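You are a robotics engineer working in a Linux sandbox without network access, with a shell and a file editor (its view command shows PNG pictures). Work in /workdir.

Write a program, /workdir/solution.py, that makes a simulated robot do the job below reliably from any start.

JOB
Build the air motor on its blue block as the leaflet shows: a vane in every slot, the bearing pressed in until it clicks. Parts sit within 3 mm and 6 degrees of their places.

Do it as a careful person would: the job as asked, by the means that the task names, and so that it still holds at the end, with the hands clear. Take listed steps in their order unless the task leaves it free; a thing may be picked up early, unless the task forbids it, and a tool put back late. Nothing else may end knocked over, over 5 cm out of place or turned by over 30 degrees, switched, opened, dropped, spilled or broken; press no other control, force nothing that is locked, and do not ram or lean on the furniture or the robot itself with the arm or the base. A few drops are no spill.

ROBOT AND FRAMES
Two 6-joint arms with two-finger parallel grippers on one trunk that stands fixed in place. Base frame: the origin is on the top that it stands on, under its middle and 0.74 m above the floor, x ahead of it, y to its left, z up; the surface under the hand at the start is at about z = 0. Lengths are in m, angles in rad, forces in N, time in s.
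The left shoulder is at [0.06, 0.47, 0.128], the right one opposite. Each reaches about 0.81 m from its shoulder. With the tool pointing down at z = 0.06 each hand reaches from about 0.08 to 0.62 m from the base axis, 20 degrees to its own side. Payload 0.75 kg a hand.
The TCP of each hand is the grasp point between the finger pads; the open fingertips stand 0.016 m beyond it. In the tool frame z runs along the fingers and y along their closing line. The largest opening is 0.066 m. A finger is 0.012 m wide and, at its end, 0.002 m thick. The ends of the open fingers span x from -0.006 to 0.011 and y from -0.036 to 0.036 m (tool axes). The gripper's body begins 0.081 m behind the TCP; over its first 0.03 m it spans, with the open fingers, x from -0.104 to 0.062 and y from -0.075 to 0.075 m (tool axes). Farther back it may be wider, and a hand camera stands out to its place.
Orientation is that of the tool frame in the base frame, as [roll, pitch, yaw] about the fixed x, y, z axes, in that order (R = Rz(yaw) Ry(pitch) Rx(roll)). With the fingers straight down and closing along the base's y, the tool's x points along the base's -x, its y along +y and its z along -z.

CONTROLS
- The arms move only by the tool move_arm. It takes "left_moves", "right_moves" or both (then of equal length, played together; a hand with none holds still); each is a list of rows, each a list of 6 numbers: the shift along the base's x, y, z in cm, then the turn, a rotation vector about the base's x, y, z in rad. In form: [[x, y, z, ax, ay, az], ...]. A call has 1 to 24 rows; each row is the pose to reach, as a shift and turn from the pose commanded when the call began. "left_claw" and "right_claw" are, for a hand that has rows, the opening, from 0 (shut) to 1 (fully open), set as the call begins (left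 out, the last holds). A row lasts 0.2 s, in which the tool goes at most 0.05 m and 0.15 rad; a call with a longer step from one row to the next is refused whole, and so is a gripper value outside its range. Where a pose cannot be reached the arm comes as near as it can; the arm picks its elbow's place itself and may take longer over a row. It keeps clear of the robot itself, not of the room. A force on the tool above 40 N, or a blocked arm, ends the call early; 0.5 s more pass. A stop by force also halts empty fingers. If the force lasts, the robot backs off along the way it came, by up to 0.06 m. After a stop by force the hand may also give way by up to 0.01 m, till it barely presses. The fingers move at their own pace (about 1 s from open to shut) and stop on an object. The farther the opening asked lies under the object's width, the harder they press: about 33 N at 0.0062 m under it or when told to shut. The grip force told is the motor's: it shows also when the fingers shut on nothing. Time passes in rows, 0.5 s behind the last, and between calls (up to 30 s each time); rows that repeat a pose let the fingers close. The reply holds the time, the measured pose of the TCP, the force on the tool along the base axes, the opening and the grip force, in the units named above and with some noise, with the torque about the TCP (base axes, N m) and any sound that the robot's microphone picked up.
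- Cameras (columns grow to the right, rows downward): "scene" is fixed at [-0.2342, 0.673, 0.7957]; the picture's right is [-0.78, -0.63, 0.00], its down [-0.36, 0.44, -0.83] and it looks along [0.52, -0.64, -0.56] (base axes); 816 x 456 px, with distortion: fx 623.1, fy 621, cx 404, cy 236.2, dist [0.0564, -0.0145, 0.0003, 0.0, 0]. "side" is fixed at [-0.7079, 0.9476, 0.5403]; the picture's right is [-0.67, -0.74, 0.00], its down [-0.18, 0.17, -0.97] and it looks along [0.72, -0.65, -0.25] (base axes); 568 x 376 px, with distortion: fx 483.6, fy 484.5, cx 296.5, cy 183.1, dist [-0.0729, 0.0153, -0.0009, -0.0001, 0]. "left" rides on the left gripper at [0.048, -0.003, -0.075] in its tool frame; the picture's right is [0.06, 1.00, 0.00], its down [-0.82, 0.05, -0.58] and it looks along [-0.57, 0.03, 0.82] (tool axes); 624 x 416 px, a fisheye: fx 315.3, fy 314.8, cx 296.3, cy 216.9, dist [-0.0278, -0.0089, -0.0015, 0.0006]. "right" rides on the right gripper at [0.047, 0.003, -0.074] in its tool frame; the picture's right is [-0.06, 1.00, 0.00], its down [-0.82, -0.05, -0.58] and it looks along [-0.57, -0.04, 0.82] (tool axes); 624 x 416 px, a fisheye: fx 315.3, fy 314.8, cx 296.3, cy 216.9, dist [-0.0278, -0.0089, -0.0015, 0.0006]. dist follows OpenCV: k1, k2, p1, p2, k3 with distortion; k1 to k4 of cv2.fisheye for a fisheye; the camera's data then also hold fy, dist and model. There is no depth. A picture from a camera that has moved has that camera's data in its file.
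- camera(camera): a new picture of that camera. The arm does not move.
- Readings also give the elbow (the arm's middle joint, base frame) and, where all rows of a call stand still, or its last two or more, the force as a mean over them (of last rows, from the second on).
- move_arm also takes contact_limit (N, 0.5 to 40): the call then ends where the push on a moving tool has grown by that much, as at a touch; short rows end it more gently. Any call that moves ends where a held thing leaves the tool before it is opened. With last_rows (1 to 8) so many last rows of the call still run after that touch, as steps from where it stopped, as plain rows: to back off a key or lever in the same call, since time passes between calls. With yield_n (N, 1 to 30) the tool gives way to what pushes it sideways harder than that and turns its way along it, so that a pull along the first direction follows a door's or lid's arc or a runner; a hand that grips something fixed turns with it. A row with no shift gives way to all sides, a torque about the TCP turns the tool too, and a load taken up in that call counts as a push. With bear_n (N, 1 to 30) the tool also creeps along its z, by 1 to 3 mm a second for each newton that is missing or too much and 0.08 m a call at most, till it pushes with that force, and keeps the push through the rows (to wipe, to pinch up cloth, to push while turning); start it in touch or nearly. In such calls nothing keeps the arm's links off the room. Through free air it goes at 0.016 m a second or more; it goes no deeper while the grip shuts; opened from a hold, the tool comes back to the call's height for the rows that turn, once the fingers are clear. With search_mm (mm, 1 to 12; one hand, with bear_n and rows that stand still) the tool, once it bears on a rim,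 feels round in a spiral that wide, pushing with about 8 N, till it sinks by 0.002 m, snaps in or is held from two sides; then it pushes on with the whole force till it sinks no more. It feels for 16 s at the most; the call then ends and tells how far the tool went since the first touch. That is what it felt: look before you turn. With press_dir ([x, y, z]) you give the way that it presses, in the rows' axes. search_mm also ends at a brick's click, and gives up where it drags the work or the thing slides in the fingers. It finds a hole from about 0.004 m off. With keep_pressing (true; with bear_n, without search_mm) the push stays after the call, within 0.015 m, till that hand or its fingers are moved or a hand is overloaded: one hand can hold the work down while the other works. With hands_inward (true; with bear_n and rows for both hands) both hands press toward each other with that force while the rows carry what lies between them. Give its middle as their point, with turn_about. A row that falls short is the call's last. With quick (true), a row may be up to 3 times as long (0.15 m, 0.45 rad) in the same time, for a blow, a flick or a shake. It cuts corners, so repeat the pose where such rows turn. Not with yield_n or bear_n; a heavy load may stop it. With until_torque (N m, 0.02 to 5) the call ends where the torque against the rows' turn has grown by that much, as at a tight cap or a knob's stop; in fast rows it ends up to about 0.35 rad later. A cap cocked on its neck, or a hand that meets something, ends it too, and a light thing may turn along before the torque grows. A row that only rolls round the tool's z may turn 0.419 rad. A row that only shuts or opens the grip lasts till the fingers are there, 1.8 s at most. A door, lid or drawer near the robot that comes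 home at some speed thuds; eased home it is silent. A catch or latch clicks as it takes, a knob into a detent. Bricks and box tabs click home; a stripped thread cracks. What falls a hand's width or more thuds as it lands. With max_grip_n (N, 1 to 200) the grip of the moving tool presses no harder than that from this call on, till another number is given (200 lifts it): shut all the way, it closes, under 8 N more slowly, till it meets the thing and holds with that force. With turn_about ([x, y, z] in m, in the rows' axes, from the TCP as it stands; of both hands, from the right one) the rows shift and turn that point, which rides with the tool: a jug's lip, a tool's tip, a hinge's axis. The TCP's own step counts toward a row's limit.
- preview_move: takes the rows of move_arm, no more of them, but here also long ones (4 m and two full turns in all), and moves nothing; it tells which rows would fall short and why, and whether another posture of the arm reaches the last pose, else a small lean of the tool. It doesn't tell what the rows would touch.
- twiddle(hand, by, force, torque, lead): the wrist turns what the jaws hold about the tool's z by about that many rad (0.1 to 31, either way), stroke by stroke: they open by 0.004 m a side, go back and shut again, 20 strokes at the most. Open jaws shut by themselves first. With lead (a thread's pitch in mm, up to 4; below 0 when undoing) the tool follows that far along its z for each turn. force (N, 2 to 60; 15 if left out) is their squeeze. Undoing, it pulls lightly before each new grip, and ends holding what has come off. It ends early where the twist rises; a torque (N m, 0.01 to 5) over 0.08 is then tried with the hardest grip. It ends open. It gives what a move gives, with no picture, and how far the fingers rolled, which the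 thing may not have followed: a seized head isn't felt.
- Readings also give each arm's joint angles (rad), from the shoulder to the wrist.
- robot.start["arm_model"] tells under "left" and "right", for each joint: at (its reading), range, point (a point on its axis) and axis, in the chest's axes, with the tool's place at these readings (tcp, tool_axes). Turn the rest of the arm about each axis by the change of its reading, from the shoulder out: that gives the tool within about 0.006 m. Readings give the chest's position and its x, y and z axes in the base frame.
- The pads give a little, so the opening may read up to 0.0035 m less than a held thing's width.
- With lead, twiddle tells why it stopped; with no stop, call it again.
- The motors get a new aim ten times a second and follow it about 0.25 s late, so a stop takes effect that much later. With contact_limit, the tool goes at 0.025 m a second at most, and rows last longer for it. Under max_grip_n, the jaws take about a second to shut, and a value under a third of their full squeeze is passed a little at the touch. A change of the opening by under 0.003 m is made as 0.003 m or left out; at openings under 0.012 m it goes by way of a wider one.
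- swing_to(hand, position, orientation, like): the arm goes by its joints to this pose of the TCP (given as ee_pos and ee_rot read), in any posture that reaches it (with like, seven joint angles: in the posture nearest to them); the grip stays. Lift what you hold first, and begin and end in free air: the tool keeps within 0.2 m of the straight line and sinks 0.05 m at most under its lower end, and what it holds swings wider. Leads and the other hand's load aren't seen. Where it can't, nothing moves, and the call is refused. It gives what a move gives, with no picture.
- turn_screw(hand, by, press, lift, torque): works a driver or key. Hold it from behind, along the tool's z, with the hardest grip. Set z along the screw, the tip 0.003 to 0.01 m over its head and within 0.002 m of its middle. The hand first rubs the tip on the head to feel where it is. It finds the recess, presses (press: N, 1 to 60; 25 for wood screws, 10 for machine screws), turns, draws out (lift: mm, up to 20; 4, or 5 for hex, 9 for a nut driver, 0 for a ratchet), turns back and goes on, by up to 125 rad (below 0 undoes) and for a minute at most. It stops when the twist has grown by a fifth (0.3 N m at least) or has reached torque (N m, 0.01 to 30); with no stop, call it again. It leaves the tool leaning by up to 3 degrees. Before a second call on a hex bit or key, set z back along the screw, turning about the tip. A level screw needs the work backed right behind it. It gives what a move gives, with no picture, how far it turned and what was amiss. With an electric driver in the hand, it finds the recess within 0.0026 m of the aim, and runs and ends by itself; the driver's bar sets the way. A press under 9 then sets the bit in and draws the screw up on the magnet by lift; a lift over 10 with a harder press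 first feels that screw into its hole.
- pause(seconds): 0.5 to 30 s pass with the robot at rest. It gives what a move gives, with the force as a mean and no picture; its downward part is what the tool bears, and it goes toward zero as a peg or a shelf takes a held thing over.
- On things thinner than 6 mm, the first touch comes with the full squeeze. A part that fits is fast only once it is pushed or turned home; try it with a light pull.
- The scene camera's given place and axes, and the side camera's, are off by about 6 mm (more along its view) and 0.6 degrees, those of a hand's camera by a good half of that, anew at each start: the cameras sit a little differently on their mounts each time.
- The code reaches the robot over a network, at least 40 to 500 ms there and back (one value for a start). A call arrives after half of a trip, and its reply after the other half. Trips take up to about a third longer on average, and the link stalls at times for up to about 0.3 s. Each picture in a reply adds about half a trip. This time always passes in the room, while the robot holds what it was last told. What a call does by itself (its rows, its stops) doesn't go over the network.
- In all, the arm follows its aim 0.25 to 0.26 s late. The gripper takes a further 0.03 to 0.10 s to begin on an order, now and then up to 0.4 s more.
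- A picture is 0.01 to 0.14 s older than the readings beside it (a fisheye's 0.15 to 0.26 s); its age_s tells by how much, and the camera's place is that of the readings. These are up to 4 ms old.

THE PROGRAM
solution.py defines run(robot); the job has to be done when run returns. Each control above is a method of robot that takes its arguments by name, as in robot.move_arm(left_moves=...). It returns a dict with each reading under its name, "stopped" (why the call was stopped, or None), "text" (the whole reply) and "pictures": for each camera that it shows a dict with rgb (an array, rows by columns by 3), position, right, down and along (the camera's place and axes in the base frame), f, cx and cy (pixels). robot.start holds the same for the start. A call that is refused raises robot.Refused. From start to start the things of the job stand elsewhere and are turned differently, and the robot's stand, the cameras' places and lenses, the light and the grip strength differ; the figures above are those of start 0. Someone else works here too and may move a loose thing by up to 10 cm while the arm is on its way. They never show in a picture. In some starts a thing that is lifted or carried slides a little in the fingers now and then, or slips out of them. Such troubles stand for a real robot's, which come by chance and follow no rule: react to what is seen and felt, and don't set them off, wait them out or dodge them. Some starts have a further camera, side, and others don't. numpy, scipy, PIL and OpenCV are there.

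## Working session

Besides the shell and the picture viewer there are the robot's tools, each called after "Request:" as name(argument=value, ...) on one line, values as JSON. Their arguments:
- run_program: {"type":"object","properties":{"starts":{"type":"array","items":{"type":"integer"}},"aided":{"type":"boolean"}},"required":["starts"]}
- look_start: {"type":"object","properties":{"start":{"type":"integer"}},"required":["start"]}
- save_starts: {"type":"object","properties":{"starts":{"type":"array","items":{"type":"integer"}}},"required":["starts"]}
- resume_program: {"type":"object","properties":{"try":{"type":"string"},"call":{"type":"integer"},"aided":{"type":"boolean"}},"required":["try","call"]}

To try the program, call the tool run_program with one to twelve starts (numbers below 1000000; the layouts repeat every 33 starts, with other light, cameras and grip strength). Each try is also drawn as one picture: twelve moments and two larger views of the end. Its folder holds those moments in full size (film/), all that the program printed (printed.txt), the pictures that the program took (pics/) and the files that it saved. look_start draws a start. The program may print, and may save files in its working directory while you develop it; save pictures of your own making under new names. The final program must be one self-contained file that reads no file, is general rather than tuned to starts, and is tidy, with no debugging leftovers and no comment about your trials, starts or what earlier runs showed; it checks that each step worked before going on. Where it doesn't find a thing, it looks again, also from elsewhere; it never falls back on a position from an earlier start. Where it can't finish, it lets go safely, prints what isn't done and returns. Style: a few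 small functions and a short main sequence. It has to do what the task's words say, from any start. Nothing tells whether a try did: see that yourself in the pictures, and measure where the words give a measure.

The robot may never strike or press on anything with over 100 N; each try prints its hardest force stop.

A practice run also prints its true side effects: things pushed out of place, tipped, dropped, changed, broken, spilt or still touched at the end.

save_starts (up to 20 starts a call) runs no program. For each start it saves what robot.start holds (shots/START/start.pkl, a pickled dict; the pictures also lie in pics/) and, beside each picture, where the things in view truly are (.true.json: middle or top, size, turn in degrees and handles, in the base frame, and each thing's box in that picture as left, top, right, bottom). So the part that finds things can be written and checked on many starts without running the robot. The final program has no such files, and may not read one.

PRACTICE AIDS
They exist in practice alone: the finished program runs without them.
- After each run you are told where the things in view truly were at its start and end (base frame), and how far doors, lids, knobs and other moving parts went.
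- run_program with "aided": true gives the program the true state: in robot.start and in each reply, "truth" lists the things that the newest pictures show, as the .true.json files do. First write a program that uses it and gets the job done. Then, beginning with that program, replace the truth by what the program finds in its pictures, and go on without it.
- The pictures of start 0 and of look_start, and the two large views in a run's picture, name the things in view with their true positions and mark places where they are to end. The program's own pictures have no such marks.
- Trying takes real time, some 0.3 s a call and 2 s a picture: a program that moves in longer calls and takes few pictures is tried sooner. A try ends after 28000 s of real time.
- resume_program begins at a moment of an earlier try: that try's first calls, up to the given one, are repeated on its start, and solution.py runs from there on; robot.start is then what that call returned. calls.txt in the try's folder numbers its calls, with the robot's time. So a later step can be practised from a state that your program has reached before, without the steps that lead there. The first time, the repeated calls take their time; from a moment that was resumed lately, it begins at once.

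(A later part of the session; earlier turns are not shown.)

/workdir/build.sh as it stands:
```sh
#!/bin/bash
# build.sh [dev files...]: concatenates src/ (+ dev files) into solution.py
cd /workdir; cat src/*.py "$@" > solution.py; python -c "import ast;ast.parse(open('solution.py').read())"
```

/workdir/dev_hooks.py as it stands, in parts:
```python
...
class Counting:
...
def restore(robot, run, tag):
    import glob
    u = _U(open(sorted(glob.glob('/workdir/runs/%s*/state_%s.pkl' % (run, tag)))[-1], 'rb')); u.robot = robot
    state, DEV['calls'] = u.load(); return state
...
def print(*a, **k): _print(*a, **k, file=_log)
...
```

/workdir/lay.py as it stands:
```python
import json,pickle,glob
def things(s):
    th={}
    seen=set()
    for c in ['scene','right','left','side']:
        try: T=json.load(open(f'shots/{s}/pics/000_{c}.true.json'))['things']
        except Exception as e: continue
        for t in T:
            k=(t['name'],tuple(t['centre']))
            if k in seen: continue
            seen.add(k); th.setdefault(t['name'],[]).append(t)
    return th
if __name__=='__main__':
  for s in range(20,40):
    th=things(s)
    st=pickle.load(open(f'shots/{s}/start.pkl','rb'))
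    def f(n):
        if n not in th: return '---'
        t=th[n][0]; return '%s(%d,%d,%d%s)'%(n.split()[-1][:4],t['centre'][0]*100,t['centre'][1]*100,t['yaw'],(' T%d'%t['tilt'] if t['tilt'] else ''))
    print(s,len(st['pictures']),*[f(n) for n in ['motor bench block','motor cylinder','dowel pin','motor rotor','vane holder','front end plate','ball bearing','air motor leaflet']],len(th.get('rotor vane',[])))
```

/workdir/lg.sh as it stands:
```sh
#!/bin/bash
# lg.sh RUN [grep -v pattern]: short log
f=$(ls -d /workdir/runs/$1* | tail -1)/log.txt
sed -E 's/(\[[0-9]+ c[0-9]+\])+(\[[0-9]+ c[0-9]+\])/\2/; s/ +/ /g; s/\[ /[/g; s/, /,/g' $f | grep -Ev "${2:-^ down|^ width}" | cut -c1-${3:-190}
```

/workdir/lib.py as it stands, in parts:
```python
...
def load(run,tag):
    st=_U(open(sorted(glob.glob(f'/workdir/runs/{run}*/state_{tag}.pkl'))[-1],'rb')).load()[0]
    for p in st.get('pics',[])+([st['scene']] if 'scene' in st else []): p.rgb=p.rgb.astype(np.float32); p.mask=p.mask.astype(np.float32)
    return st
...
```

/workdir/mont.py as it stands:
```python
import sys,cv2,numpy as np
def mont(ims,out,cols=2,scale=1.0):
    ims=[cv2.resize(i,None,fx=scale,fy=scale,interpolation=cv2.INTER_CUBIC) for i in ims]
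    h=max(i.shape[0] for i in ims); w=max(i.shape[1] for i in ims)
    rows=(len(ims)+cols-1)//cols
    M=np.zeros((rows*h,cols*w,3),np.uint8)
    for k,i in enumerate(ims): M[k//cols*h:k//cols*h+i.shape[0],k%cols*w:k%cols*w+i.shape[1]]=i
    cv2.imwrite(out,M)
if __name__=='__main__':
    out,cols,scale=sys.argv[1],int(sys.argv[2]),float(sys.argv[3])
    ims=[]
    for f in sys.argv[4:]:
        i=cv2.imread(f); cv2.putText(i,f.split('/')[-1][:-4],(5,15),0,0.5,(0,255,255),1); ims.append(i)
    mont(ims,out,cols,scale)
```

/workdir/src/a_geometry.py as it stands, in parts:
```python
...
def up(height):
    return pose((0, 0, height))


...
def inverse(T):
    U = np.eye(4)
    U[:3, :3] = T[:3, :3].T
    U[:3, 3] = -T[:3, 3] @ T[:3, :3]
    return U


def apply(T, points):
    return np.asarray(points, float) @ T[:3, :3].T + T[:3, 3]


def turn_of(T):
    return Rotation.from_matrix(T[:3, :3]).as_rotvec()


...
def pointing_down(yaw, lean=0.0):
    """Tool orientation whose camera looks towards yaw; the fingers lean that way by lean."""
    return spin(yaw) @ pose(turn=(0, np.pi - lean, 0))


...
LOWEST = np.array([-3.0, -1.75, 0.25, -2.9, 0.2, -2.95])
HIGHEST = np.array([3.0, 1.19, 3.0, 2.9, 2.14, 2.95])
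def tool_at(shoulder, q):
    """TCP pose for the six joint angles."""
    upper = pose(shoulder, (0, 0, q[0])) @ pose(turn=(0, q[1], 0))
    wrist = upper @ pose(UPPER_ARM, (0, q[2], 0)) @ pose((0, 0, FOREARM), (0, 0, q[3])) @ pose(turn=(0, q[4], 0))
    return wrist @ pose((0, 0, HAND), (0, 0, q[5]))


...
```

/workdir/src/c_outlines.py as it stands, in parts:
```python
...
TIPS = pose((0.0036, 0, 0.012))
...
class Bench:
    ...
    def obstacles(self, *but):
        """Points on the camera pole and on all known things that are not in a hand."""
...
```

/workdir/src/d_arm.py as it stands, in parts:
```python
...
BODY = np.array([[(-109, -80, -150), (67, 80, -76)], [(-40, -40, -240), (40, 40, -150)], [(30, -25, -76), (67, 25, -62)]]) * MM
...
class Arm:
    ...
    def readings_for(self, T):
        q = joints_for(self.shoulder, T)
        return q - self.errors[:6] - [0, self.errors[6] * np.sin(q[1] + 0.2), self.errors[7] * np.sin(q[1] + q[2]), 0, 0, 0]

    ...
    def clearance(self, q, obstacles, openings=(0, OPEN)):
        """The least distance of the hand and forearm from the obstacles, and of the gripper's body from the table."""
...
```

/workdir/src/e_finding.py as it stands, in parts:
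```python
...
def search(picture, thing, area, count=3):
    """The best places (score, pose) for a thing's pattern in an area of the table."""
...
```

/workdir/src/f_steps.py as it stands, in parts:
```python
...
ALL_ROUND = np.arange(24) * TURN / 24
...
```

```bash
cd /workdir; ./lg.sh 032 'xxx' 330
```

```text
CHECKPOINT s8 call 347
plan vane right 2.14 lean 0.3 [0.78 -0.25 2.5 -0.16 0.62 0.57] [0.73 0.13 1.83 0.35 1.12 -1.38]
[1 c351] settle vane [2.78 -1.31 10.88 20.54 39.36] [(100,91),(40,40)] [0.68 0.21 0.3 5.43 17.95 15.75]
[2 c353] settle vane [1.62 0.4 -0.73 1.93 2.89] [(98,91),(40,39)] [0.69 0.17 0.29 3.92 17.87 11.59]
[3 c355] settle vane [-1.28 1.06 1.44 2.36 0.84] [(99,96),(40,39)] [0.69 0.15 0.29 3.27 17.79 9.81]
[4 c357] settle vane [-0.05 -0.03 0.79 5.48 1.72] [(98,90),(40,39)] [0.69 0.14 0.29 2.92 17.73 8.93]
[5 c360] round [-0.05 -0.32 -1.18 1.91 0.8 ] [(83,75),(40,39)]
 width 0.0018 33.3
[6 c363] held 41 41 [-0.8 0.1 -0. ] [-1. -7. 6.] [0.28 0.1 0.42 4.48 7.94 9.11] [('vane',[271,-289,71],21.0,0),('vane',[287,-148,52],-2.0,0),('vane',[311,-137,52],57.0,0),('vane',[318,-149,52],176.0,0),('vane',[296,-135,52],-63.0,0),('vane',[296,-160,52],56.0,0)]
[7 c366] peek vane 40 40 [0. 0. -0.07 1.13 -2.45] [0.33 0.09 0.52 4.19 8.46 8.57] [('vane',[296,-160,52],56.0,0)] 
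[8 c368] settle vane [0.52 -1.56 10.28 2.86 -4.2 ] [(79,69),(17,17),(97,71),(78,71),(40,35)] [0. 0. 0. 0. 0. 0.]
[9 c370] settle vane [0.83 0.95 0.76 3.67 1.72] [(80,66),(17,16),(88,73),(70,51),(40,33)] [0. 0. 0. 0. 0. 0.]
[10 c372] settle vane [-0.38 0.26 -1.29 5.21 -0.12] [(83,70),(17,16),(87,69),(68,53),(40,31)] [0. 0. 0. 0. 0. 0.]
[11 c374] lower vane 41.0 [-0.83 -0.19 -0.89 4.34 4.74] 0.5 [(83,68),(17,17),(82,64),(58,44),(24,19)] [(92,13.4,1)]
[12 c376] lower vane 32.0 [-0.51 -0.19 -0.55 2.69 1.92] 0.0 [(84,72),(17,17),(75,60),(45,35),(16,11)] [(84,14.3,1)]
[22 c381] heights [0,7,-17,-17,-24,-18,-22,-22,-13]
 placed vane 0.004 [(52,13.6,0),(52,13.9,0),(52,14.0,0),(52,14.8,0),(52,16.1,0),(52,17.0,0)]
CHECKPOINT s9 call 381
plan front plate right 1.95 lean 0.0 [1.11 -0.35 2.71 0.03 0.78 1.14] [0.92 0.22 1.74 0.03 1.19 -1.32]
[23 c386] settle front plate [-0.38 2.07 22.66 15.95 2.12] [(92,76)] [0.52 0.41 0.1 1.01 1.01 5.43]
[24 c388] settle front plate [-0.38 2.05 22.1 15.27 2.25] [(92,77)] [0.45 0.35 0.1 1.03 1.03 5.03]
[25 c390] settle front plate [-0.32 1.98 21.9 15.28 2.18] [(92,79)] [0.42 0.32 0.1 1.04 1.04 4.83]
[26 c392] settle front plate [-0.42 0.65 22.92 6.65 -4.7 ] [(92,86)] [0.39 0.31 0.1 1.05 1.05 4.46]
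[27 c394] settle front plate [-0.97 -0.42 24.29 2.63 1.86] [(92,86)] [0.38 0.3 0.1 1.06 1.07 4.6 ]
[28 c396] settle front plate [-0.95 0.3 23.11 3.1 -5.11] [(92,79)] [0.38 0.3 0.1 1.08 1.08 4.57]
[29 c398] settle front plate [-1.24 -0.03 22.97 4.31 -5.93] [(92,82)] [0.37 0.3 0.11 1.09 1.09 4.58]
[30 c400] settle front plate [-0.96 -0.15 21.45 1.29 3.95] [(92,80)] [0.37 0.3 0.11 1.1 1.1 4.53]
[31 c402] settle front plate [-1.23 -0.08 20.59 7.55 2.62] [(92,84)] [0.37 0.3 0.11 1.11 1.11 4.43]
```

```bash
cd /workdir; cat > dev_run4.py <<'E'
def run(robot):
    import time
    robot = Counting(robot)
    b = restore(robot, '032', 's9')['bench']
    arm = b.arms[0]; part = b.plate
    def rows(poses): return [[*(100 * (T[:3, 3] - arm.command[:3, 3])), *turn_of(T @ inverse(arm.command))] for T in poses]
    for lean in (0, 0.3, -0.3):
      for yaw in ALL_ROUND[::3]:
        T = part.pose @ up(part.hold) @ pointing_down(yaw, lean) @ inverse(TIPS)
        q = arm.readings_for(T)
        if not np.all((q > LOWEST) & (q < HIGHEST)): continue
        t = time.time()
        r = robot.preview_move(right_moves=np.array(rows([tool_at(arm.shoulder, arm.readings_for(up(h) @ T)) for h in (0.2, 0.05, 0)])).tolist())
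        print(lean, q, round(arm.clearance(q, b.obstacles(part)), 3), round(time.time() - t, 2), [k for k in r if k != 'text'], r['text'][:420])
E
./build.sh dev_hooks.py dev_run4.py
```

```text
(no output)
```

Request:
resume_program(try="032_start0", call=381)

```text
start 0: the program ran to its end; ended at 790 s after 24 calls; force stops 0; side effects: none; picture: runs/033_start0/film.png
truly, at the start (base frame, m): motor bench block middle [0.304, -0.149, 0.017], turned 176.0 degrees; motor cylinder middle [0.36, -0.007, 0.023], turned 37.0 degrees; dowel pin middle [0.164, 0.082, 0.039], turned -120.0 degrees; motor rotor middle [0.117, -0.018, 0.042], turned -88.0 degrees; rotor vane middle [0.266, -0.291, 0.028], turned 23.0 degrees; rotor vane middle [0.279, -0.324, 0.028], turned 23.0 degrees; rotor vane middle [0.293, -0.357, 0.028], turned 23.0 degrees; rotor vane middle [0.307, -0.391, 0.028], turned 23.0 degrees; rotor vane middle [0.321, -0.424, 0.028], turned 23.0 degrees; rotor vane middle [0.335, -0.457, 0.028], turned 23.0 degrees; front end plate middle [0.127, -0.32, 0.006], turned 47.0 degrees; ball bearing middle [0.512, -0.399, 0.004], turned 157.0 degrees; vane holder middle [0.3, -0.374, 0.009], turned -67.0 degrees; fuse stand middle [0.275, 0.74, 0.007], turned 0.0 degrees; air motor leaflet middle [0.565, -0.068, 0.133], turned -88.0 degrees
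truly, at the end (base frame, m): motor bench block middle [0.304, -0.149, 0.017], turned 176.0 degrees; motor cylinder middle [0.304, -0.149, 0.053], turned 177.0 degrees; dowel pin middle [0.302, -0.174, 0.054], turned -124.0 degrees; motor rotor middle [0.304, -0.149, 0.061], turned -123.0 degrees; rotor vane middle [0.311, -0.162, 0.052], turned 117.0 degrees; rotor vane middle [0.287, -0.148, 0.052], turned -2.0 degrees; rotor vane middle [0.318, -0.149, 0.052], turned 176.0 degrees; rotor vane middle [0.296, -0.135, 0.052], turned -63.0 degrees; rotor vane middle [0.296, -0.16, 0.052], turned 56.0 degrees; front end plate middle [0.127, -0.32, 0.006], turned 47.0 degrees; ball bearing middle [0.512, -0.399, 0.004], turned 157.0 degrees; vane holder middle [0.304, -0.373, 0.009], turned -68.0 degrees; rotor holder middle [0.183, 0.115, 0.01], turned -120.0 degrees; air motor leaflet middle [0.565, -0.068, 0.133], turned -88.0 degrees; fuse stand middle [0.275, 0.74, 0.007], turned 0.0 degrees
```

```bash
cd /workdir; ./lg.sh 033 'xxx' 520
```

```text
0 [1.13 -0.34 2.7 0.03 0.78 0.37] 0.05 0.12 ['stopped','every row is in reach','pictures'] every row is in reach
0 [1.14 -0.34 2.7 0.03 0.78 -0.4 ] 0.05 0.11 ['stopped','every row is in reach','pictures'] every row is in reach
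0 [1.15 -0.35 2.71 0.03 0.78 -1.18] 0.05 0.12 ['stopped','right hand would fall short','pictures'] right hand would fall short: row 3 (row 3: the arm would meet the robot's body; short by 0.024 m and 0.0 rad; no clear posture reaches the last pose from here; it does with the tool turned by [-0.192,-0.175,0.0] rad about the base axes)
0 [1.15 -0.36 2.72 0.03 0.79 -1.96] 0.05 0.14 ['stopped','right hand would fall short','pictures'] right hand would fall short: row 3 (row 3: the arm would meet the robot's body; short by 0.037 m and 0.0 rad; no clear posture reaches the last pose from here; it does with the tool turned by [-0.192,-0.175,0.0] rad about the base axes)
0 [1.14 -0.37 2.72 0.03 0.79 -2.76] 0.05 0.1 ['stopped','every row is in reach','pictures'] every row is in reach
0 [1.12 -0.37 2.72 0.03 0.79 2.72] 0.05 0.14 ['stopped','right hand would fall short','pictures'] right hand would fall short: row 1,2,3 (row 1: joint 6 at its end (1 is at the shoulder); short by 0.05 m and 0.628 rad; another posture of the arm reaches the last pose)
0 [1.11 -0.36 2.72 0.03 0.79 1.92] 0.05 0.14 ['stopped','right hand would fall short','pictures'] right hand would fall short: row 3 (row 3: the arm would meet the robot's body; short by 0.034 m and 0.0 rad; no clear posture reaches the last pose from here; it does with the tool turned by [-0.175,0.192,0.0] rad about the base axes)
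0 [1.11 -0.35 2.71 0.03 0.78 1.14] 0.05 0.14 ['stopped','right hand would fall short','pictures'] right hand would fall short: row 3 (row 3: the arm would meet the robot's body; short by 0.03 m and 0.0 rad; no clear posture reaches the last pose from here; it does with the tool turned by [-0.262,0.017,0.0] rad about the base axes)
0.3 [1.31 -0.57 2.89 -0.23 0.57 0.75] 0.05 0.12 ['stopped','right hand would fall short','pictures'] right hand would fall short: row 3 (row 3: the arm would meet the robot's body; short by 0.035 m and 0.0 rad; no clear posture reaches the last pose from here; it does with the tool turned by [-0.262,0.017,-0.052] rad about the base axes)
0.3 [0.9 -0.54 2.87 0.37 0.61 -0.9 ] 0.05 0.12 ['stopped','right hand would fall short','pictures'] right hand would fall short: row 3 (row 3: the arm would meet the robot's body; short by 0.015 m and 0.0 rad; no clear posture reaches the last pose from here; it does with the tool turned by [-0.262,0.017,0.017] rad about the base axes)
0.3 [0.76 -0.35 2.75 0.45 0.8 -1.87] 0.05 0.12 ['stopped','right hand would fall short','pictures'] right hand would fall short: row 3 (row 3: the arm would meet the robot's body; short by 0.038 m and 0.0 rad; no clear posture reaches the last pose from here; it does with the tool turned by [-0.384,-0.349,0.017] rad about the base axes)
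0.3 [0.86 -0.2 2.62 0.3 0.95 -2.44] 0.05 0.17 ['stopped','right hand would fall short','pictures'] right hand would fall short: row 3 (row 3: the arm would meet the robot's body; short by 0.014 m and 0.0 rad; no clear posture reaches the last pose from here; it does with the tool turned by [-0.192,-0.175,0.052] rad about the base axes)
0.3 [1.05 -0.13 2.54 0.11 1.02 -2.91] 0.05 0.11 ['stopped','every row is in reach','pictures'] every row is in reach
0.3 [1.25 -0.13 2.55 -0.09 1.02 2.93] 0.05 0.15 ['stopped','right hand would fall short','pictures'] right hand would fall short: row 1,2,3 (row 1: joint 6 at its end (1 is at the shoulder); short by 0.042 m and 0.524 rad; another posture of the arm reaches the last pose)
0.3 [1.43 -0.22 2.64 -0.27 0.93 2.45] 0.05 0.12 ['stopped','every row is in reach','pictures'] every row is in reach
0.3 [1.5 -0.38 2.78 -0.4 0.77 1.84] 0.05 0.13 ['stopped','right hand would fall short','pictures'] right hand would fall short: row 3 (row 3: the arm would meet the robot's body; short by 0.043 m and 0.0 rad; no clear posture reaches the last pose from here; it does with the tool turned by [-0.244,0.017,-0.07] rad about the base axes)
-0.3 [1.04 -0.1 2.52 0.11 1.02 0.23] 0.039 0.11 ['stopped','every row is in reach','pictures'] every row is in reach
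-0.3 [1.26 -0.11 2.53 -0.08 1.01 -0.21] 0.045 0.11 ['stopped','every row is in reach','pictures'] every row is in reach
-0.3 [1.46 -0.2 2.63 -0.27 0.92 -0.66] 0.05 0.11 ['stopped','every row is in reach','pictures'] every row is in reach
-0.3 [1.55 -0.38 2.78 -0.4 0.77 -1.25] 0.05 0.13 ['stopped','right hand would fall short','pictures'] right hand would fall short: row 3 (row 3: the arm would meet the robot's body; short by 0.049 m and 0.0 rad; no clear posture reaches the last pose from here; it does with the tool turned by [-0.244,0.017,-0.07] rad about the base axes)
-0.3 [1.34 -0.59 2.91 -0.24 0.58 -2.35] 0.05 0.15 ['stopped','right hand would fall short','pictures'] right hand would fall short: row 3 (row 3: the arm would meet the robot's body; short by 0.044 m and 0.0 rad; no clear posture reaches the last pose from here; it does with the tool turned by [-0.506,0.035,-0.087] rad about the base axes)
-0.3 [0.86 -0.56 2.89 0.38 0.61 2.19] 0.05 0.14 ['stopped','right hand would fall short','pictures'] right hand would fall short: row 1,2,3 (row 1: joint 6 at its end (1 is at the shoulder); short by 0.059 m and 0.733 rad; no clear posture reaches the last pose from here; it does with the tool turned by [-0.175,0.192,0.052] rad about the base axes)
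-0.3 [0.72 -0.34 2.76 0.45 0.8 1.23] 0.039 0.17 ['stopped','right hand would fall short','pictures'] right hand would fall short: row 3 (row 3: the arm would meet the robot's body; short by 0.046 m and 0.0 rad; no clear posture reaches the last pose from here; it does with the tool turned by [-0.332,0.367,0.157] rad about the base axes)
-0.3 [0.84 -0.18 2.61 0.3 0.94 0.68] 0.039 0.13 ['stopped','right hand would fall short','pictures'] right hand would fall short: row 3 (row 3: the arm would meet the robot's body; short by 0.014 m and 0.0 rad; another posture of the arm reaches the last pose)
```

```bash
cd /workdir; cat > t13.py <<'E'
exec(open('lib.py').read())
import re
b=load('032','s9')['bench']; arm=b.arms[0]
print(arm.shoulder)
for l in open('runs/033_start0/log.txt'):
    q=np.array([float(v) for v in re.search(r'\[([^\]]*)\]',l).group(1).split()])
    if 'joint 6' in l: continue
    m=re.search(r'short by ([0-9.]+)',l); H=tool_at(arm.shoulder,q)
    g=[]
    for z in (.02,.06,.09,.13,.17):
        p=apply(inverse(H),[[*arm.shoulder[:2],z]]); p[:,1]=abs(p[:,1])
        g.append(min(np.linalg.norm(p-np.clip(p,*box)) for box in BODY))
    print(q, m.group(1) if m else 'ok', np.round(np.array(g)*1e3))
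E
python t13.py
```

```text
[ 0.06 -0.47  0.13]
[ 1.13 -0.34  2.7   0.03  0.78  0.37] ok [114.  93.  87.  88.  88.]
[ 1.14 -0.34  2.7   0.03  0.78 -0.4 ] ok [114.  97.  90.  90.  89.]
[ 1.15 -0.35  2.71  0.03  0.78 -1.18] 0.024 [101.  78.  70.  70.  71.]
[ 1.15 -0.36  2.72  0.03  0.79 -1.96] 0.037 [103.  79.  71.  71.  71.]
[ 1.14 -0.37  2.72  0.03  0.79 -2.76] ok [84. 51. 38. 38. 39.]
[ 1.11 -0.36  2.72  0.03  0.79  1.92] 0.034 [101.  77.  69.  69.  70.]
[ 1.11 -0.35  2.71  0.03  0.78  1.14] 0.03 [104.  80.  73.  72.  72.]
[ 1.31 -0.57  2.89 -0.23  0.57  0.75] 0.035 [79. 62. 54. 42. 51.]
[ 0.9  -0.54  2.87  0.37  0.61 -0.9 ] 0.015 [86. 68. 59. 47. 52.]
[ 0.76 -0.35  2.75  0.45  0.8  -1.87] 0.038 [93. 76. 74. 75. 76.]
[ 0.86 -0.2   2.62  0.3   0.95 -2.44] 0.014 [120.  93.  79.  74.  75.]
[ 1.05 -0.13  2.54  0.11  1.02 -2.91] ok [125.  95.  78.  70.  81.]
[ 1.43 -0.22  2.64 -0.27  0.93  2.45] ok [114.  85.  71.  66.  67.]
[ 1.5  -0.38  2.78 -0.4   0.77  1.84] 0.043 [88. 70. 68. 67. 69.]
[ 1.04 -0.1   2.52  0.11  1.02  0.23] ok [142. 125. 118. 118. 129.]
[ 1.26 -0.11  2.53 -0.08  1.01 -0.21] ok [140. 123. 118. 119. 130.]
[ 1.46 -0.2   2.63 -0.27  0.92 -0.66] ok [113.  87.  75.  75.  81.]
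[ 1.55 -0.38  2.78 -0.4   0.77 -1.25] 0.049 [90. 72. 69. 69. 69.]
[ 1.34 -0.59  2.91 -0.24  0.58 -2.35] 0.044 [38. 13.  4.  2. 40.]
[ 0.72 -0.34  2.76  0.45  0.8   1.23] 0.046 [90. 74. 72. 73. 75.]
[ 0.84 -0.18  2.61  0.3   0.94  0.68] 0.014 [120.  94.  82.  81.  87.]
```

```bash
cd /workdir; cat > t13.py <<'E'
exec(open('lib.py').read())
import re
b=load('032','s9')['bench']; arm=b.arms[0]
for l in open('runs/033_start0/log.txt'):
    q=np.array([float(v) for v in re.search(r'\[([^\]]*)\]',l).group(1).split()])
    if 'joint 6' in l: continue
    m=re.search(r'short by ([0-9.]+)',l); H=tool_at(arm.shoulder,q)
    g=[]
    for x,y in ((0,.075),(0,.1),(.03,.1)):
      p=apply(H,[[x,y,-.09],[x,-y,-.09]])-[*arm.shoulder[:2],0]; p=p[np.argmin(np.hypot(p[:,0],p[:,1]))]
      g+=[np.hypot(*p[:2]),p[2]]
    print(q, m.group(1) if m else 'ok   ', np.round(np.array(g)*1e3), np.round(p*1e3))
E
python t13.py; python - <<'E'
import cv2
im=cv2.imread('/workdir/runs/032_start0/film.png'); print(im.shape)
import glob; f=sorted(glob.glob('/workdir/runs/032_start0/film/*'))[-1]; im=cv2.imread(f); print(f,im.shape); cv2.imwrite('/workdir/v/a.png',cv2.resize(im[60:330,480:816],None,fx=2.5,fy=2.5,interpolation=cv2.INTER_CUBIC))
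E
```

```text
[ 1.13 -0.34  2.7   0.03  0.78  0.37] ok    [155. 107. 158. 106. 129. 106.] [115.  59. 106.]
[ 1.14 -0.34  2.7   0.03  0.78 -0.4 ] ok    [158. 110. 162. 110. 133. 110.] [-33. 129. 110.]
[ 1.15 -0.35  2.71  0.03  0.78 -1.18] 0.024 [102. 108.  85. 108.  63. 108.] [ 11.  62. 108.]
[ 1.15 -0.36  2.72  0.03  0.79 -1.96] 0.037 [ 94. 107.  75. 107. 100. 107.] [ 88.  46. 107.]
[ 1.14 -0.37  2.72  0.03  0.79 -2.76] ok    [148. 107. 151. 107. 181. 107.] [155.  94. 107.]
[ 1.11 -0.36  2.72  0.03  0.79  1.92] 0.034 [ 96. 108.  78. 109. 103. 109.] [-25. 100. 109.]
[ 1.11 -0.35  2.71  0.03  0.78  1.14] 0.03 [100. 107.  82. 107.  62. 107.] [ 36.  51. 107.]
[ 1.31 -0.57  2.89 -0.23  0.57  0.75] 0.035 [123. 101. 128. 100. 101.  91.] [95. 36. 91.]
[ 0.9  -0.54  2.87  0.37  0.61 -0.9 ] 0.015 [127. 108. 132. 109. 105. 100.] [-32. 100. 100.]
[ 0.76 -0.35  2.75  0.45  0.8  -1.87] 0.038 [ 88. 106.  67. 106.  55.  97.] [34. 44. 97.]
[ 0.86 -0.2   2.62  0.3   0.95 -2.44] 0.014 [118. 105. 103. 105. 128.  96.] [119.  49.  96.]
[ 1.05 -0.13  2.54  0.11  1.02 -2.91] ok    [179. 105. 181. 105. 210.  96.] [175. 116.  96.]
[ 1.43 -0.22  2.64 -0.27  0.93  2.45] ok    [116. 104. 102. 104. 129.  95.] [-46. 120.  95.]
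[ 1.5  -0.38  2.78 -0.4   0.77  1.84] 0.043 [ 80. 102.  58. 101.  48.  93.] [ 7. 47. 93.]
[ 1.04 -0.1   2.52  0.11  1.02  0.23] ok    [184. 103. 187. 102. 159. 112.] [136.  81. 112.]
[ 1.26 -0.11  2.53 -0.08  1.01 -0.21] ok    [186. 103. 190. 103. 162. 112.] [-35. 159. 112.]
[ 1.46 -0.2   2.63 -0.27  0.92 -0.66] ok    [121. 101. 109. 101.  84. 110.] [-12.  83. 110.]
[ 1.55 -0.38  2.78 -0.4   0.77 -1.25] 0.049 [ 79. 101.  56. 100.  74. 108.] [ 57.  46. 108.]
[ 1.34 -0.59  2.91 -0.24  0.58 -2.35] 0.044 [116.  98. 122.  98. 149. 106.] [132.  69. 106.]
[ 0.72 -0.34  2.76  0.45  0.8   1.23] 0.046 [ 84. 103.  61. 104.  80. 113.] [ -1.  80. 113.]
[ 0.84 -0.18  2.61  0.3   0.94  0.68] 0.014 [123. 103. 108. 103.  85. 112.] [ 67.  52. 112.]
(1000, 1280, 3)
/workdir/runs/032_start0/film/11_822s.png (400, 640, 3)
```

View /workdir/v/a.png

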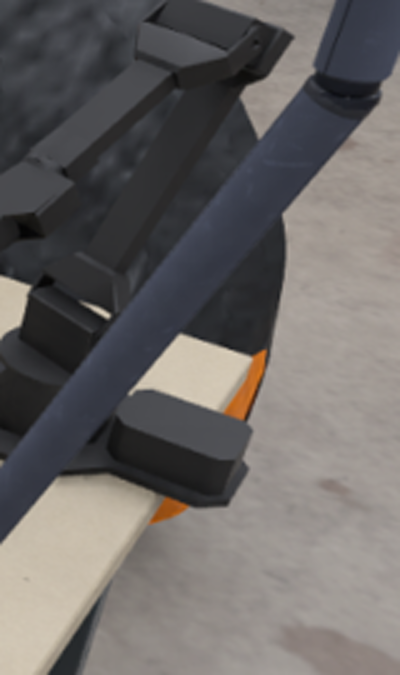

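```bash
cd /workdir; wc -l src/*.py dev_*.py; cat src/a_geometry.py src/b_pictures.py
```

```text
  103 src/a_geometry.py
  122 src/b_pictures.py
  214 src/c_outlines.py
  215 src/d_arm.py
  130 src/e_finding.py
  291 src/f_steps.py
    1 dev_from.py
   77 dev_hooks.py
   11 dev_run1.py
   13 dev_run2.py
   17 dev_run3.py
   14 dev_run4.py
 1208 total
"""Builds the air motor on its blue block: cylinder and pin, rotor, six vanes, front plate, bearing."""
import cv2
import numpy as np
from scipy.linalg import block_diag
from scipy.spatial.transform import Rotation

MM = 1e-3
TURN = 2 * np.pi


class Trouble(Exception):
    """A step could not be finished."""


class Slid(Trouble):
    """The held part has moved far in the fingers."""


# ---------------------------------------------------------------- poses

def pose(shift=(0, 0, 0), turn=(0, 0, 0)):
    """Homogeneous matrix from a shift and a rotation vector."""
    T = np.eye(4)
    T[:3, :3] = cv2.Rodrigues(np.array(turn, float))[0]
    T[:3, 3] = shift
    return T


def flat(x, y, yaw, z=0.0):
    return pose((x, y, z), (0, 0, yaw))


def up(height):
    return pose((0, 0, height))


def spin(yaw):
    return pose(turn=(0, 0, yaw))


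def inverse(T):
    U = np.eye(4)
    U[:3, :3] = T[:3, :3].T
    U[:3, 3] = -T[:3, 3] @ T[:3, :3]
    return U


def apply(T, points):
    return np.asarray(points, float) @ T[:3, :3].T + T[:3, 3]


def turn_of(T):
    return Rotation.from_matrix(T[:3, :3]).as_rotvec()


def yaw_of(T):
    return np.arctan2(T[1, 0] - T[0, 1], T[0, 0] + T[1, 1])


def tilt_of(T):
    return np.arccos(np.clip(T[2, 2], -1, 1))


def bearing_of(vector):
    return np.arctan2(vector[1], vector[0])


def wrap(angle, period=TURN):
    return (angle + period / 2) % period - period / 2


def pointing_down(yaw, lean=0.0):
    """Tool orientation whose camera looks towards yaw; the fingers lean that way by lean."""
    return spin(yaw) @ pose(turn=(0, np.pi - lean, 0))


# ---------------------------------------------------------------- arm geometry

UPPER_ARM, FOREARM, HAND = np.array([0.06, 0, 0.3]), 0.3, 0.2
LOWEST = np.array([-3.0, -1.75, 0.25, -2.9, 0.2, -2.95])
HIGHEST = np.array([3.0, 1.19, 3.0, 2.9, 2.14, 2.95])


def tool_at(shoulder, q):
    """TCP pose for the six joint angles."""
    upper = pose(shoulder, (0, 0, q[0])) @ pose(turn=(0, q[1], 0))
    wrist = upper @ pose(UPPER_ARM, (0, q[2], 0)) @ pose((0, 0, FOREARM), (0, 0, q[3])) @ pose(turn=(0, q[4], 0))
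    return wrist @ pose((0, 0, HAND), (0, 0, q[5]))


def joints_for(shoulder, T):
    """Joint angles (elbow up) for a TCP pose; NaN where it is out of reach."""
    w = T[:3, 3] - HAND * T[:3, 2] - shoulder
    d, upper = np.linalg.norm(w), np.linalg.norm(UPPER_ARM)
    if not 0.02 < d < upper + FOREARM:
        return np.full(6, np.nan)
    waist, slope = bearing_of(w), np.arctan2(np.hypot(w[0], w[1]), w[2])
    lift = slope - np.arccos((upper ** 2 + d * d - FOREARM ** 2) / (2 * upper * d)) - np.arctan2(*UPPER_ARM[::2])
    fore = slope + np.arccos((FOREARM ** 2 + d * d - upper ** 2) / (2 * FOREARM * d))
    M = (spin(waist) @ pose(turn=(0, fore, 0))).T @ T
    return np.array([waist, lift, fore - lift, bearing_of(M[:, 2]), tilt_of(M), np.arctan2(M[2, 1], -M[2, 0])])


# ---------------------------------------------------------------- pictures

class Picture:
    def __init__(self, data):
        self.rgb = np.asarray(data['rgb']).astype(np.float32)
        self.eye = pose(data['position'])
        self.eye[:3, :3] = Rotation.from_matrix(np.array([data[k] for k in ('right', 'down', 'along')]).T).as_matrix()
        self.focal = np.array([data['f'], data.get('fy', data['f'])])
        self.middle = np.array([data['cx'], data['cy']])
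        self.dist = np.append(data.get('dist', []), np.zeros(5))
        self.fisheye = data.get('model') == 'fisheye'
        self.mask = np.zeros(self.rgb.shape[:2], np.float32)
        self.mask[3:-3, 3:-3] = 1
        if self.fisheye:
            v, u = np.indices(self.mask.shape)
            self.mask[np.hypot(u - self.middle[0], v - self.middle[1]) > self.focal[0]] = 0

    def pixels(self, X):
        """Pixels of points given in the camera's frame."""
        k = self.dist
        if self.fisheye:
            r = np.hypot(X[..., 0], X[..., 1]) + 1e-12
            t = np.minimum(np.arctan2(r, X[..., 2]), 1.4)
            gain = t * np.polyval([k[3], k[2], k[1], k[0], 1], t * t) / r
            return X[..., :2] * gain[..., None] * self.focal + self.middle
        xy = np.clip(X[..., :2] / np.maximum(X[..., 2:], 1e-3), -1.2, 1.2)
        gain = np.polyval([k[4], k[1], k[0], 1], np.sum(xy * xy, -1))
        return xy * gain[..., None] * self.focal + self.middle

    def sample(self, image, uv):
        uv = uv.astype(np.float32)
        return cv2.remap(image, uv[..., 0], uv[..., 1], cv2.INTER_LINEAR, borderMode=cv2.BORDER_CONSTANT)

    def cover(self, X):
        """Masks the picture from a finger's outline down to the lower edge."""
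        uv = self.pixels(X)
        polygon = np.vstack([uv, [uv[-1, 0], 999], [uv[0, 0], 999]]).round().astype(np.int32)
        cv2.fillPoly(self.mask, [polygon], 0)
        cv2.polylines(self.mask, [polygon], False, 0, 5)

    def edges(self, outline, reach):
        """The strongest fitting edge within reach pixels across each point of an outline in the camera's frame."""
        uv = self.pixels(outline[:, :3])
        along = self.pixels(outline[:, :3] + 1e-4 * outline[:, 3:6]) - uv
        along /= np.linalg.norm(along, axis=-1, keepdims=True) + 1e-12
        normal = along[:, ::-1] * [-1, 1]
        steps = np.arange(-reach - 2.5, reach + 2.51, 0.5)
        grid = uv[:, None] + steps[:, None] * normal[:, None]
        profile = sum(self.sample(self.rgb, grid + k * along[:, None]) for k in (-1, 0, 1)) / 3
        kernel = np.arange(-2, 2.1, 0.5)
        kernel = -kernel * np.exp(-kernel ** 2)
        fall = np.lib.stride_tricks.sliding_window_view(profile, 9, axis=1) @ (2 * kernel / np.abs(kernel).sum())
        free = self.sample(self.mask, grid[:, 4:-4]) > 0.99
        strength, steps = contrast(fall, outline[:, None, 6:]), steps[4:-4]
        a, b, c = strength[:, :-2], strength[:, 1:-1], strength[:, 2:]
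        peaks = np.sqrt(np.maximum(b - 3, 0)) * (b >= a) * (b > c) * free[:, 1:-1]
        best = np.arange(len(uv)), np.argmax(peaks * np.exp(-0.5 * (steps[1:-1] / reach) ** 2), 1)
        a, b, c = a[best], b[best], c[best]
        offset = steps[best[1] + 1] + 0.25 * np.clip((a - c) / np.minimum(a - 2 * b + c, -1e-6), -1, 1)
        return uv + offset[:, None] * normal, normal, free[:, len(steps) // 2], peaks[best] > 0


def contrast(fall, colours):
    """How far a colour falls: along the given weights, or in any way where these are zero."""
    grey = fall.mean(-1)
    anyway = np.sqrt(grey ** 2 + 2 * np.sum((fall - grey[..., None]) ** 2, -1))
    return np.where(np.any(colours != 0, -1), np.sum(fall * colours, -1), anyway)


def hidden(points, eye, drum):
    """Which points an upright drum (radius, low, high in mm) hides from the eye."""
    radius, low, high = (np.array(drum) + [-0.4, 0.4, -0.4]) * MM
    ray = eye - points
    first, last = np.clip(np.sort((np.array([[low], [high]]) - points[:, 2]) / (ray[:, 2] + 1e-12), 0), 0, 1)
    nearest = np.clip(-np.sum(points[:, :2] * ray[:, :2], 1) / (np.sum(ray[:, :2] ** 2, 1) + 1e-12), first, last)
    return (first < last) & (np.linalg.norm(points[:, :2] + nearest[:, None] * ray[:, :2], axis=1) < radius)


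def visible_outlines(things, frames):
    """Each thing's outline in its own frame, without what the things hide of it."""
    outlines = []
    for thing, frame in zip(things, frames):
        outline = thing.outline(inverse(frame)[:3, 3] / MM)
        for other, back in zip(things, map(inverse, frames)):
            if other is not thing:
                outline = outline[apply(back @ frame, outline[:, :3])[:, 2] > other.deck * MM]
            for drum in other.drums:
                outline = outline[~hidden(apply(back @ frame, outline[:, :3]), back[:3, 3], drum)]
        outlines.append(outline)
    return outlines


def adjust(picture, things, frames, cov, reaches):
    """Fits x, with prior covariance cov, so that the things' outlines at frames(x) lie on the picture's edges.

    Each outline may also look a little thicker or thinner than it is.
    Returns x, its covariance, and for each thing how many outline points are in view and how many fit.
    """
    n, count = len(cov), len(things)
    root, z = np.linalg.cholesky(cov) @ np.eye(n, n + count), np.zeros(n + count)
    for reach in reaches:
        outlines = visible_outlines(things, frames(root @ z))
        owner = np.repeat(np.arange(count), [len(outline) for outline in outlines])
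        found, normal, seen, ok = picture.edges(np.vstack(list(map(placed, frames(root @ z), outlines))), reach)

        def misses(y):
            points = np.vstack([apply(T, outline[:, :3]) for T, outline in zip(frames(root @ y), outlines)])
            return np.sum((picture.pixels(points) - found) * normal, 1) + 0.25 * y[n + owner]

        before = misses(z)
        J = np.stack([(misses(z + d) - before) / 1e-3 for d in 1e-3 * np.eye(len(z))], 1)
        step = np.zeros(len(z))
        for scale in reach / np.array([2, 3, 4, 4]):
            weight = (seen & ok) / (1 + ((before + J @ step) / scale) ** 2) ** 2 / scale ** 2
            H = (J.T * weight) @ J + np.eye(len(z))
            step = -np.linalg.solve(H, (J.T * weight) @ before + z)
        z = z + step
    fits = seen & ok & (np.abs(misses(z)) < 1)
    counts = [(int(seen[owner == k].sum()), int(fits[owner == k].sum())) for k in range(count)]
    return root @ z, root @ np.linalg.inv(H) @ root.T, counts
```

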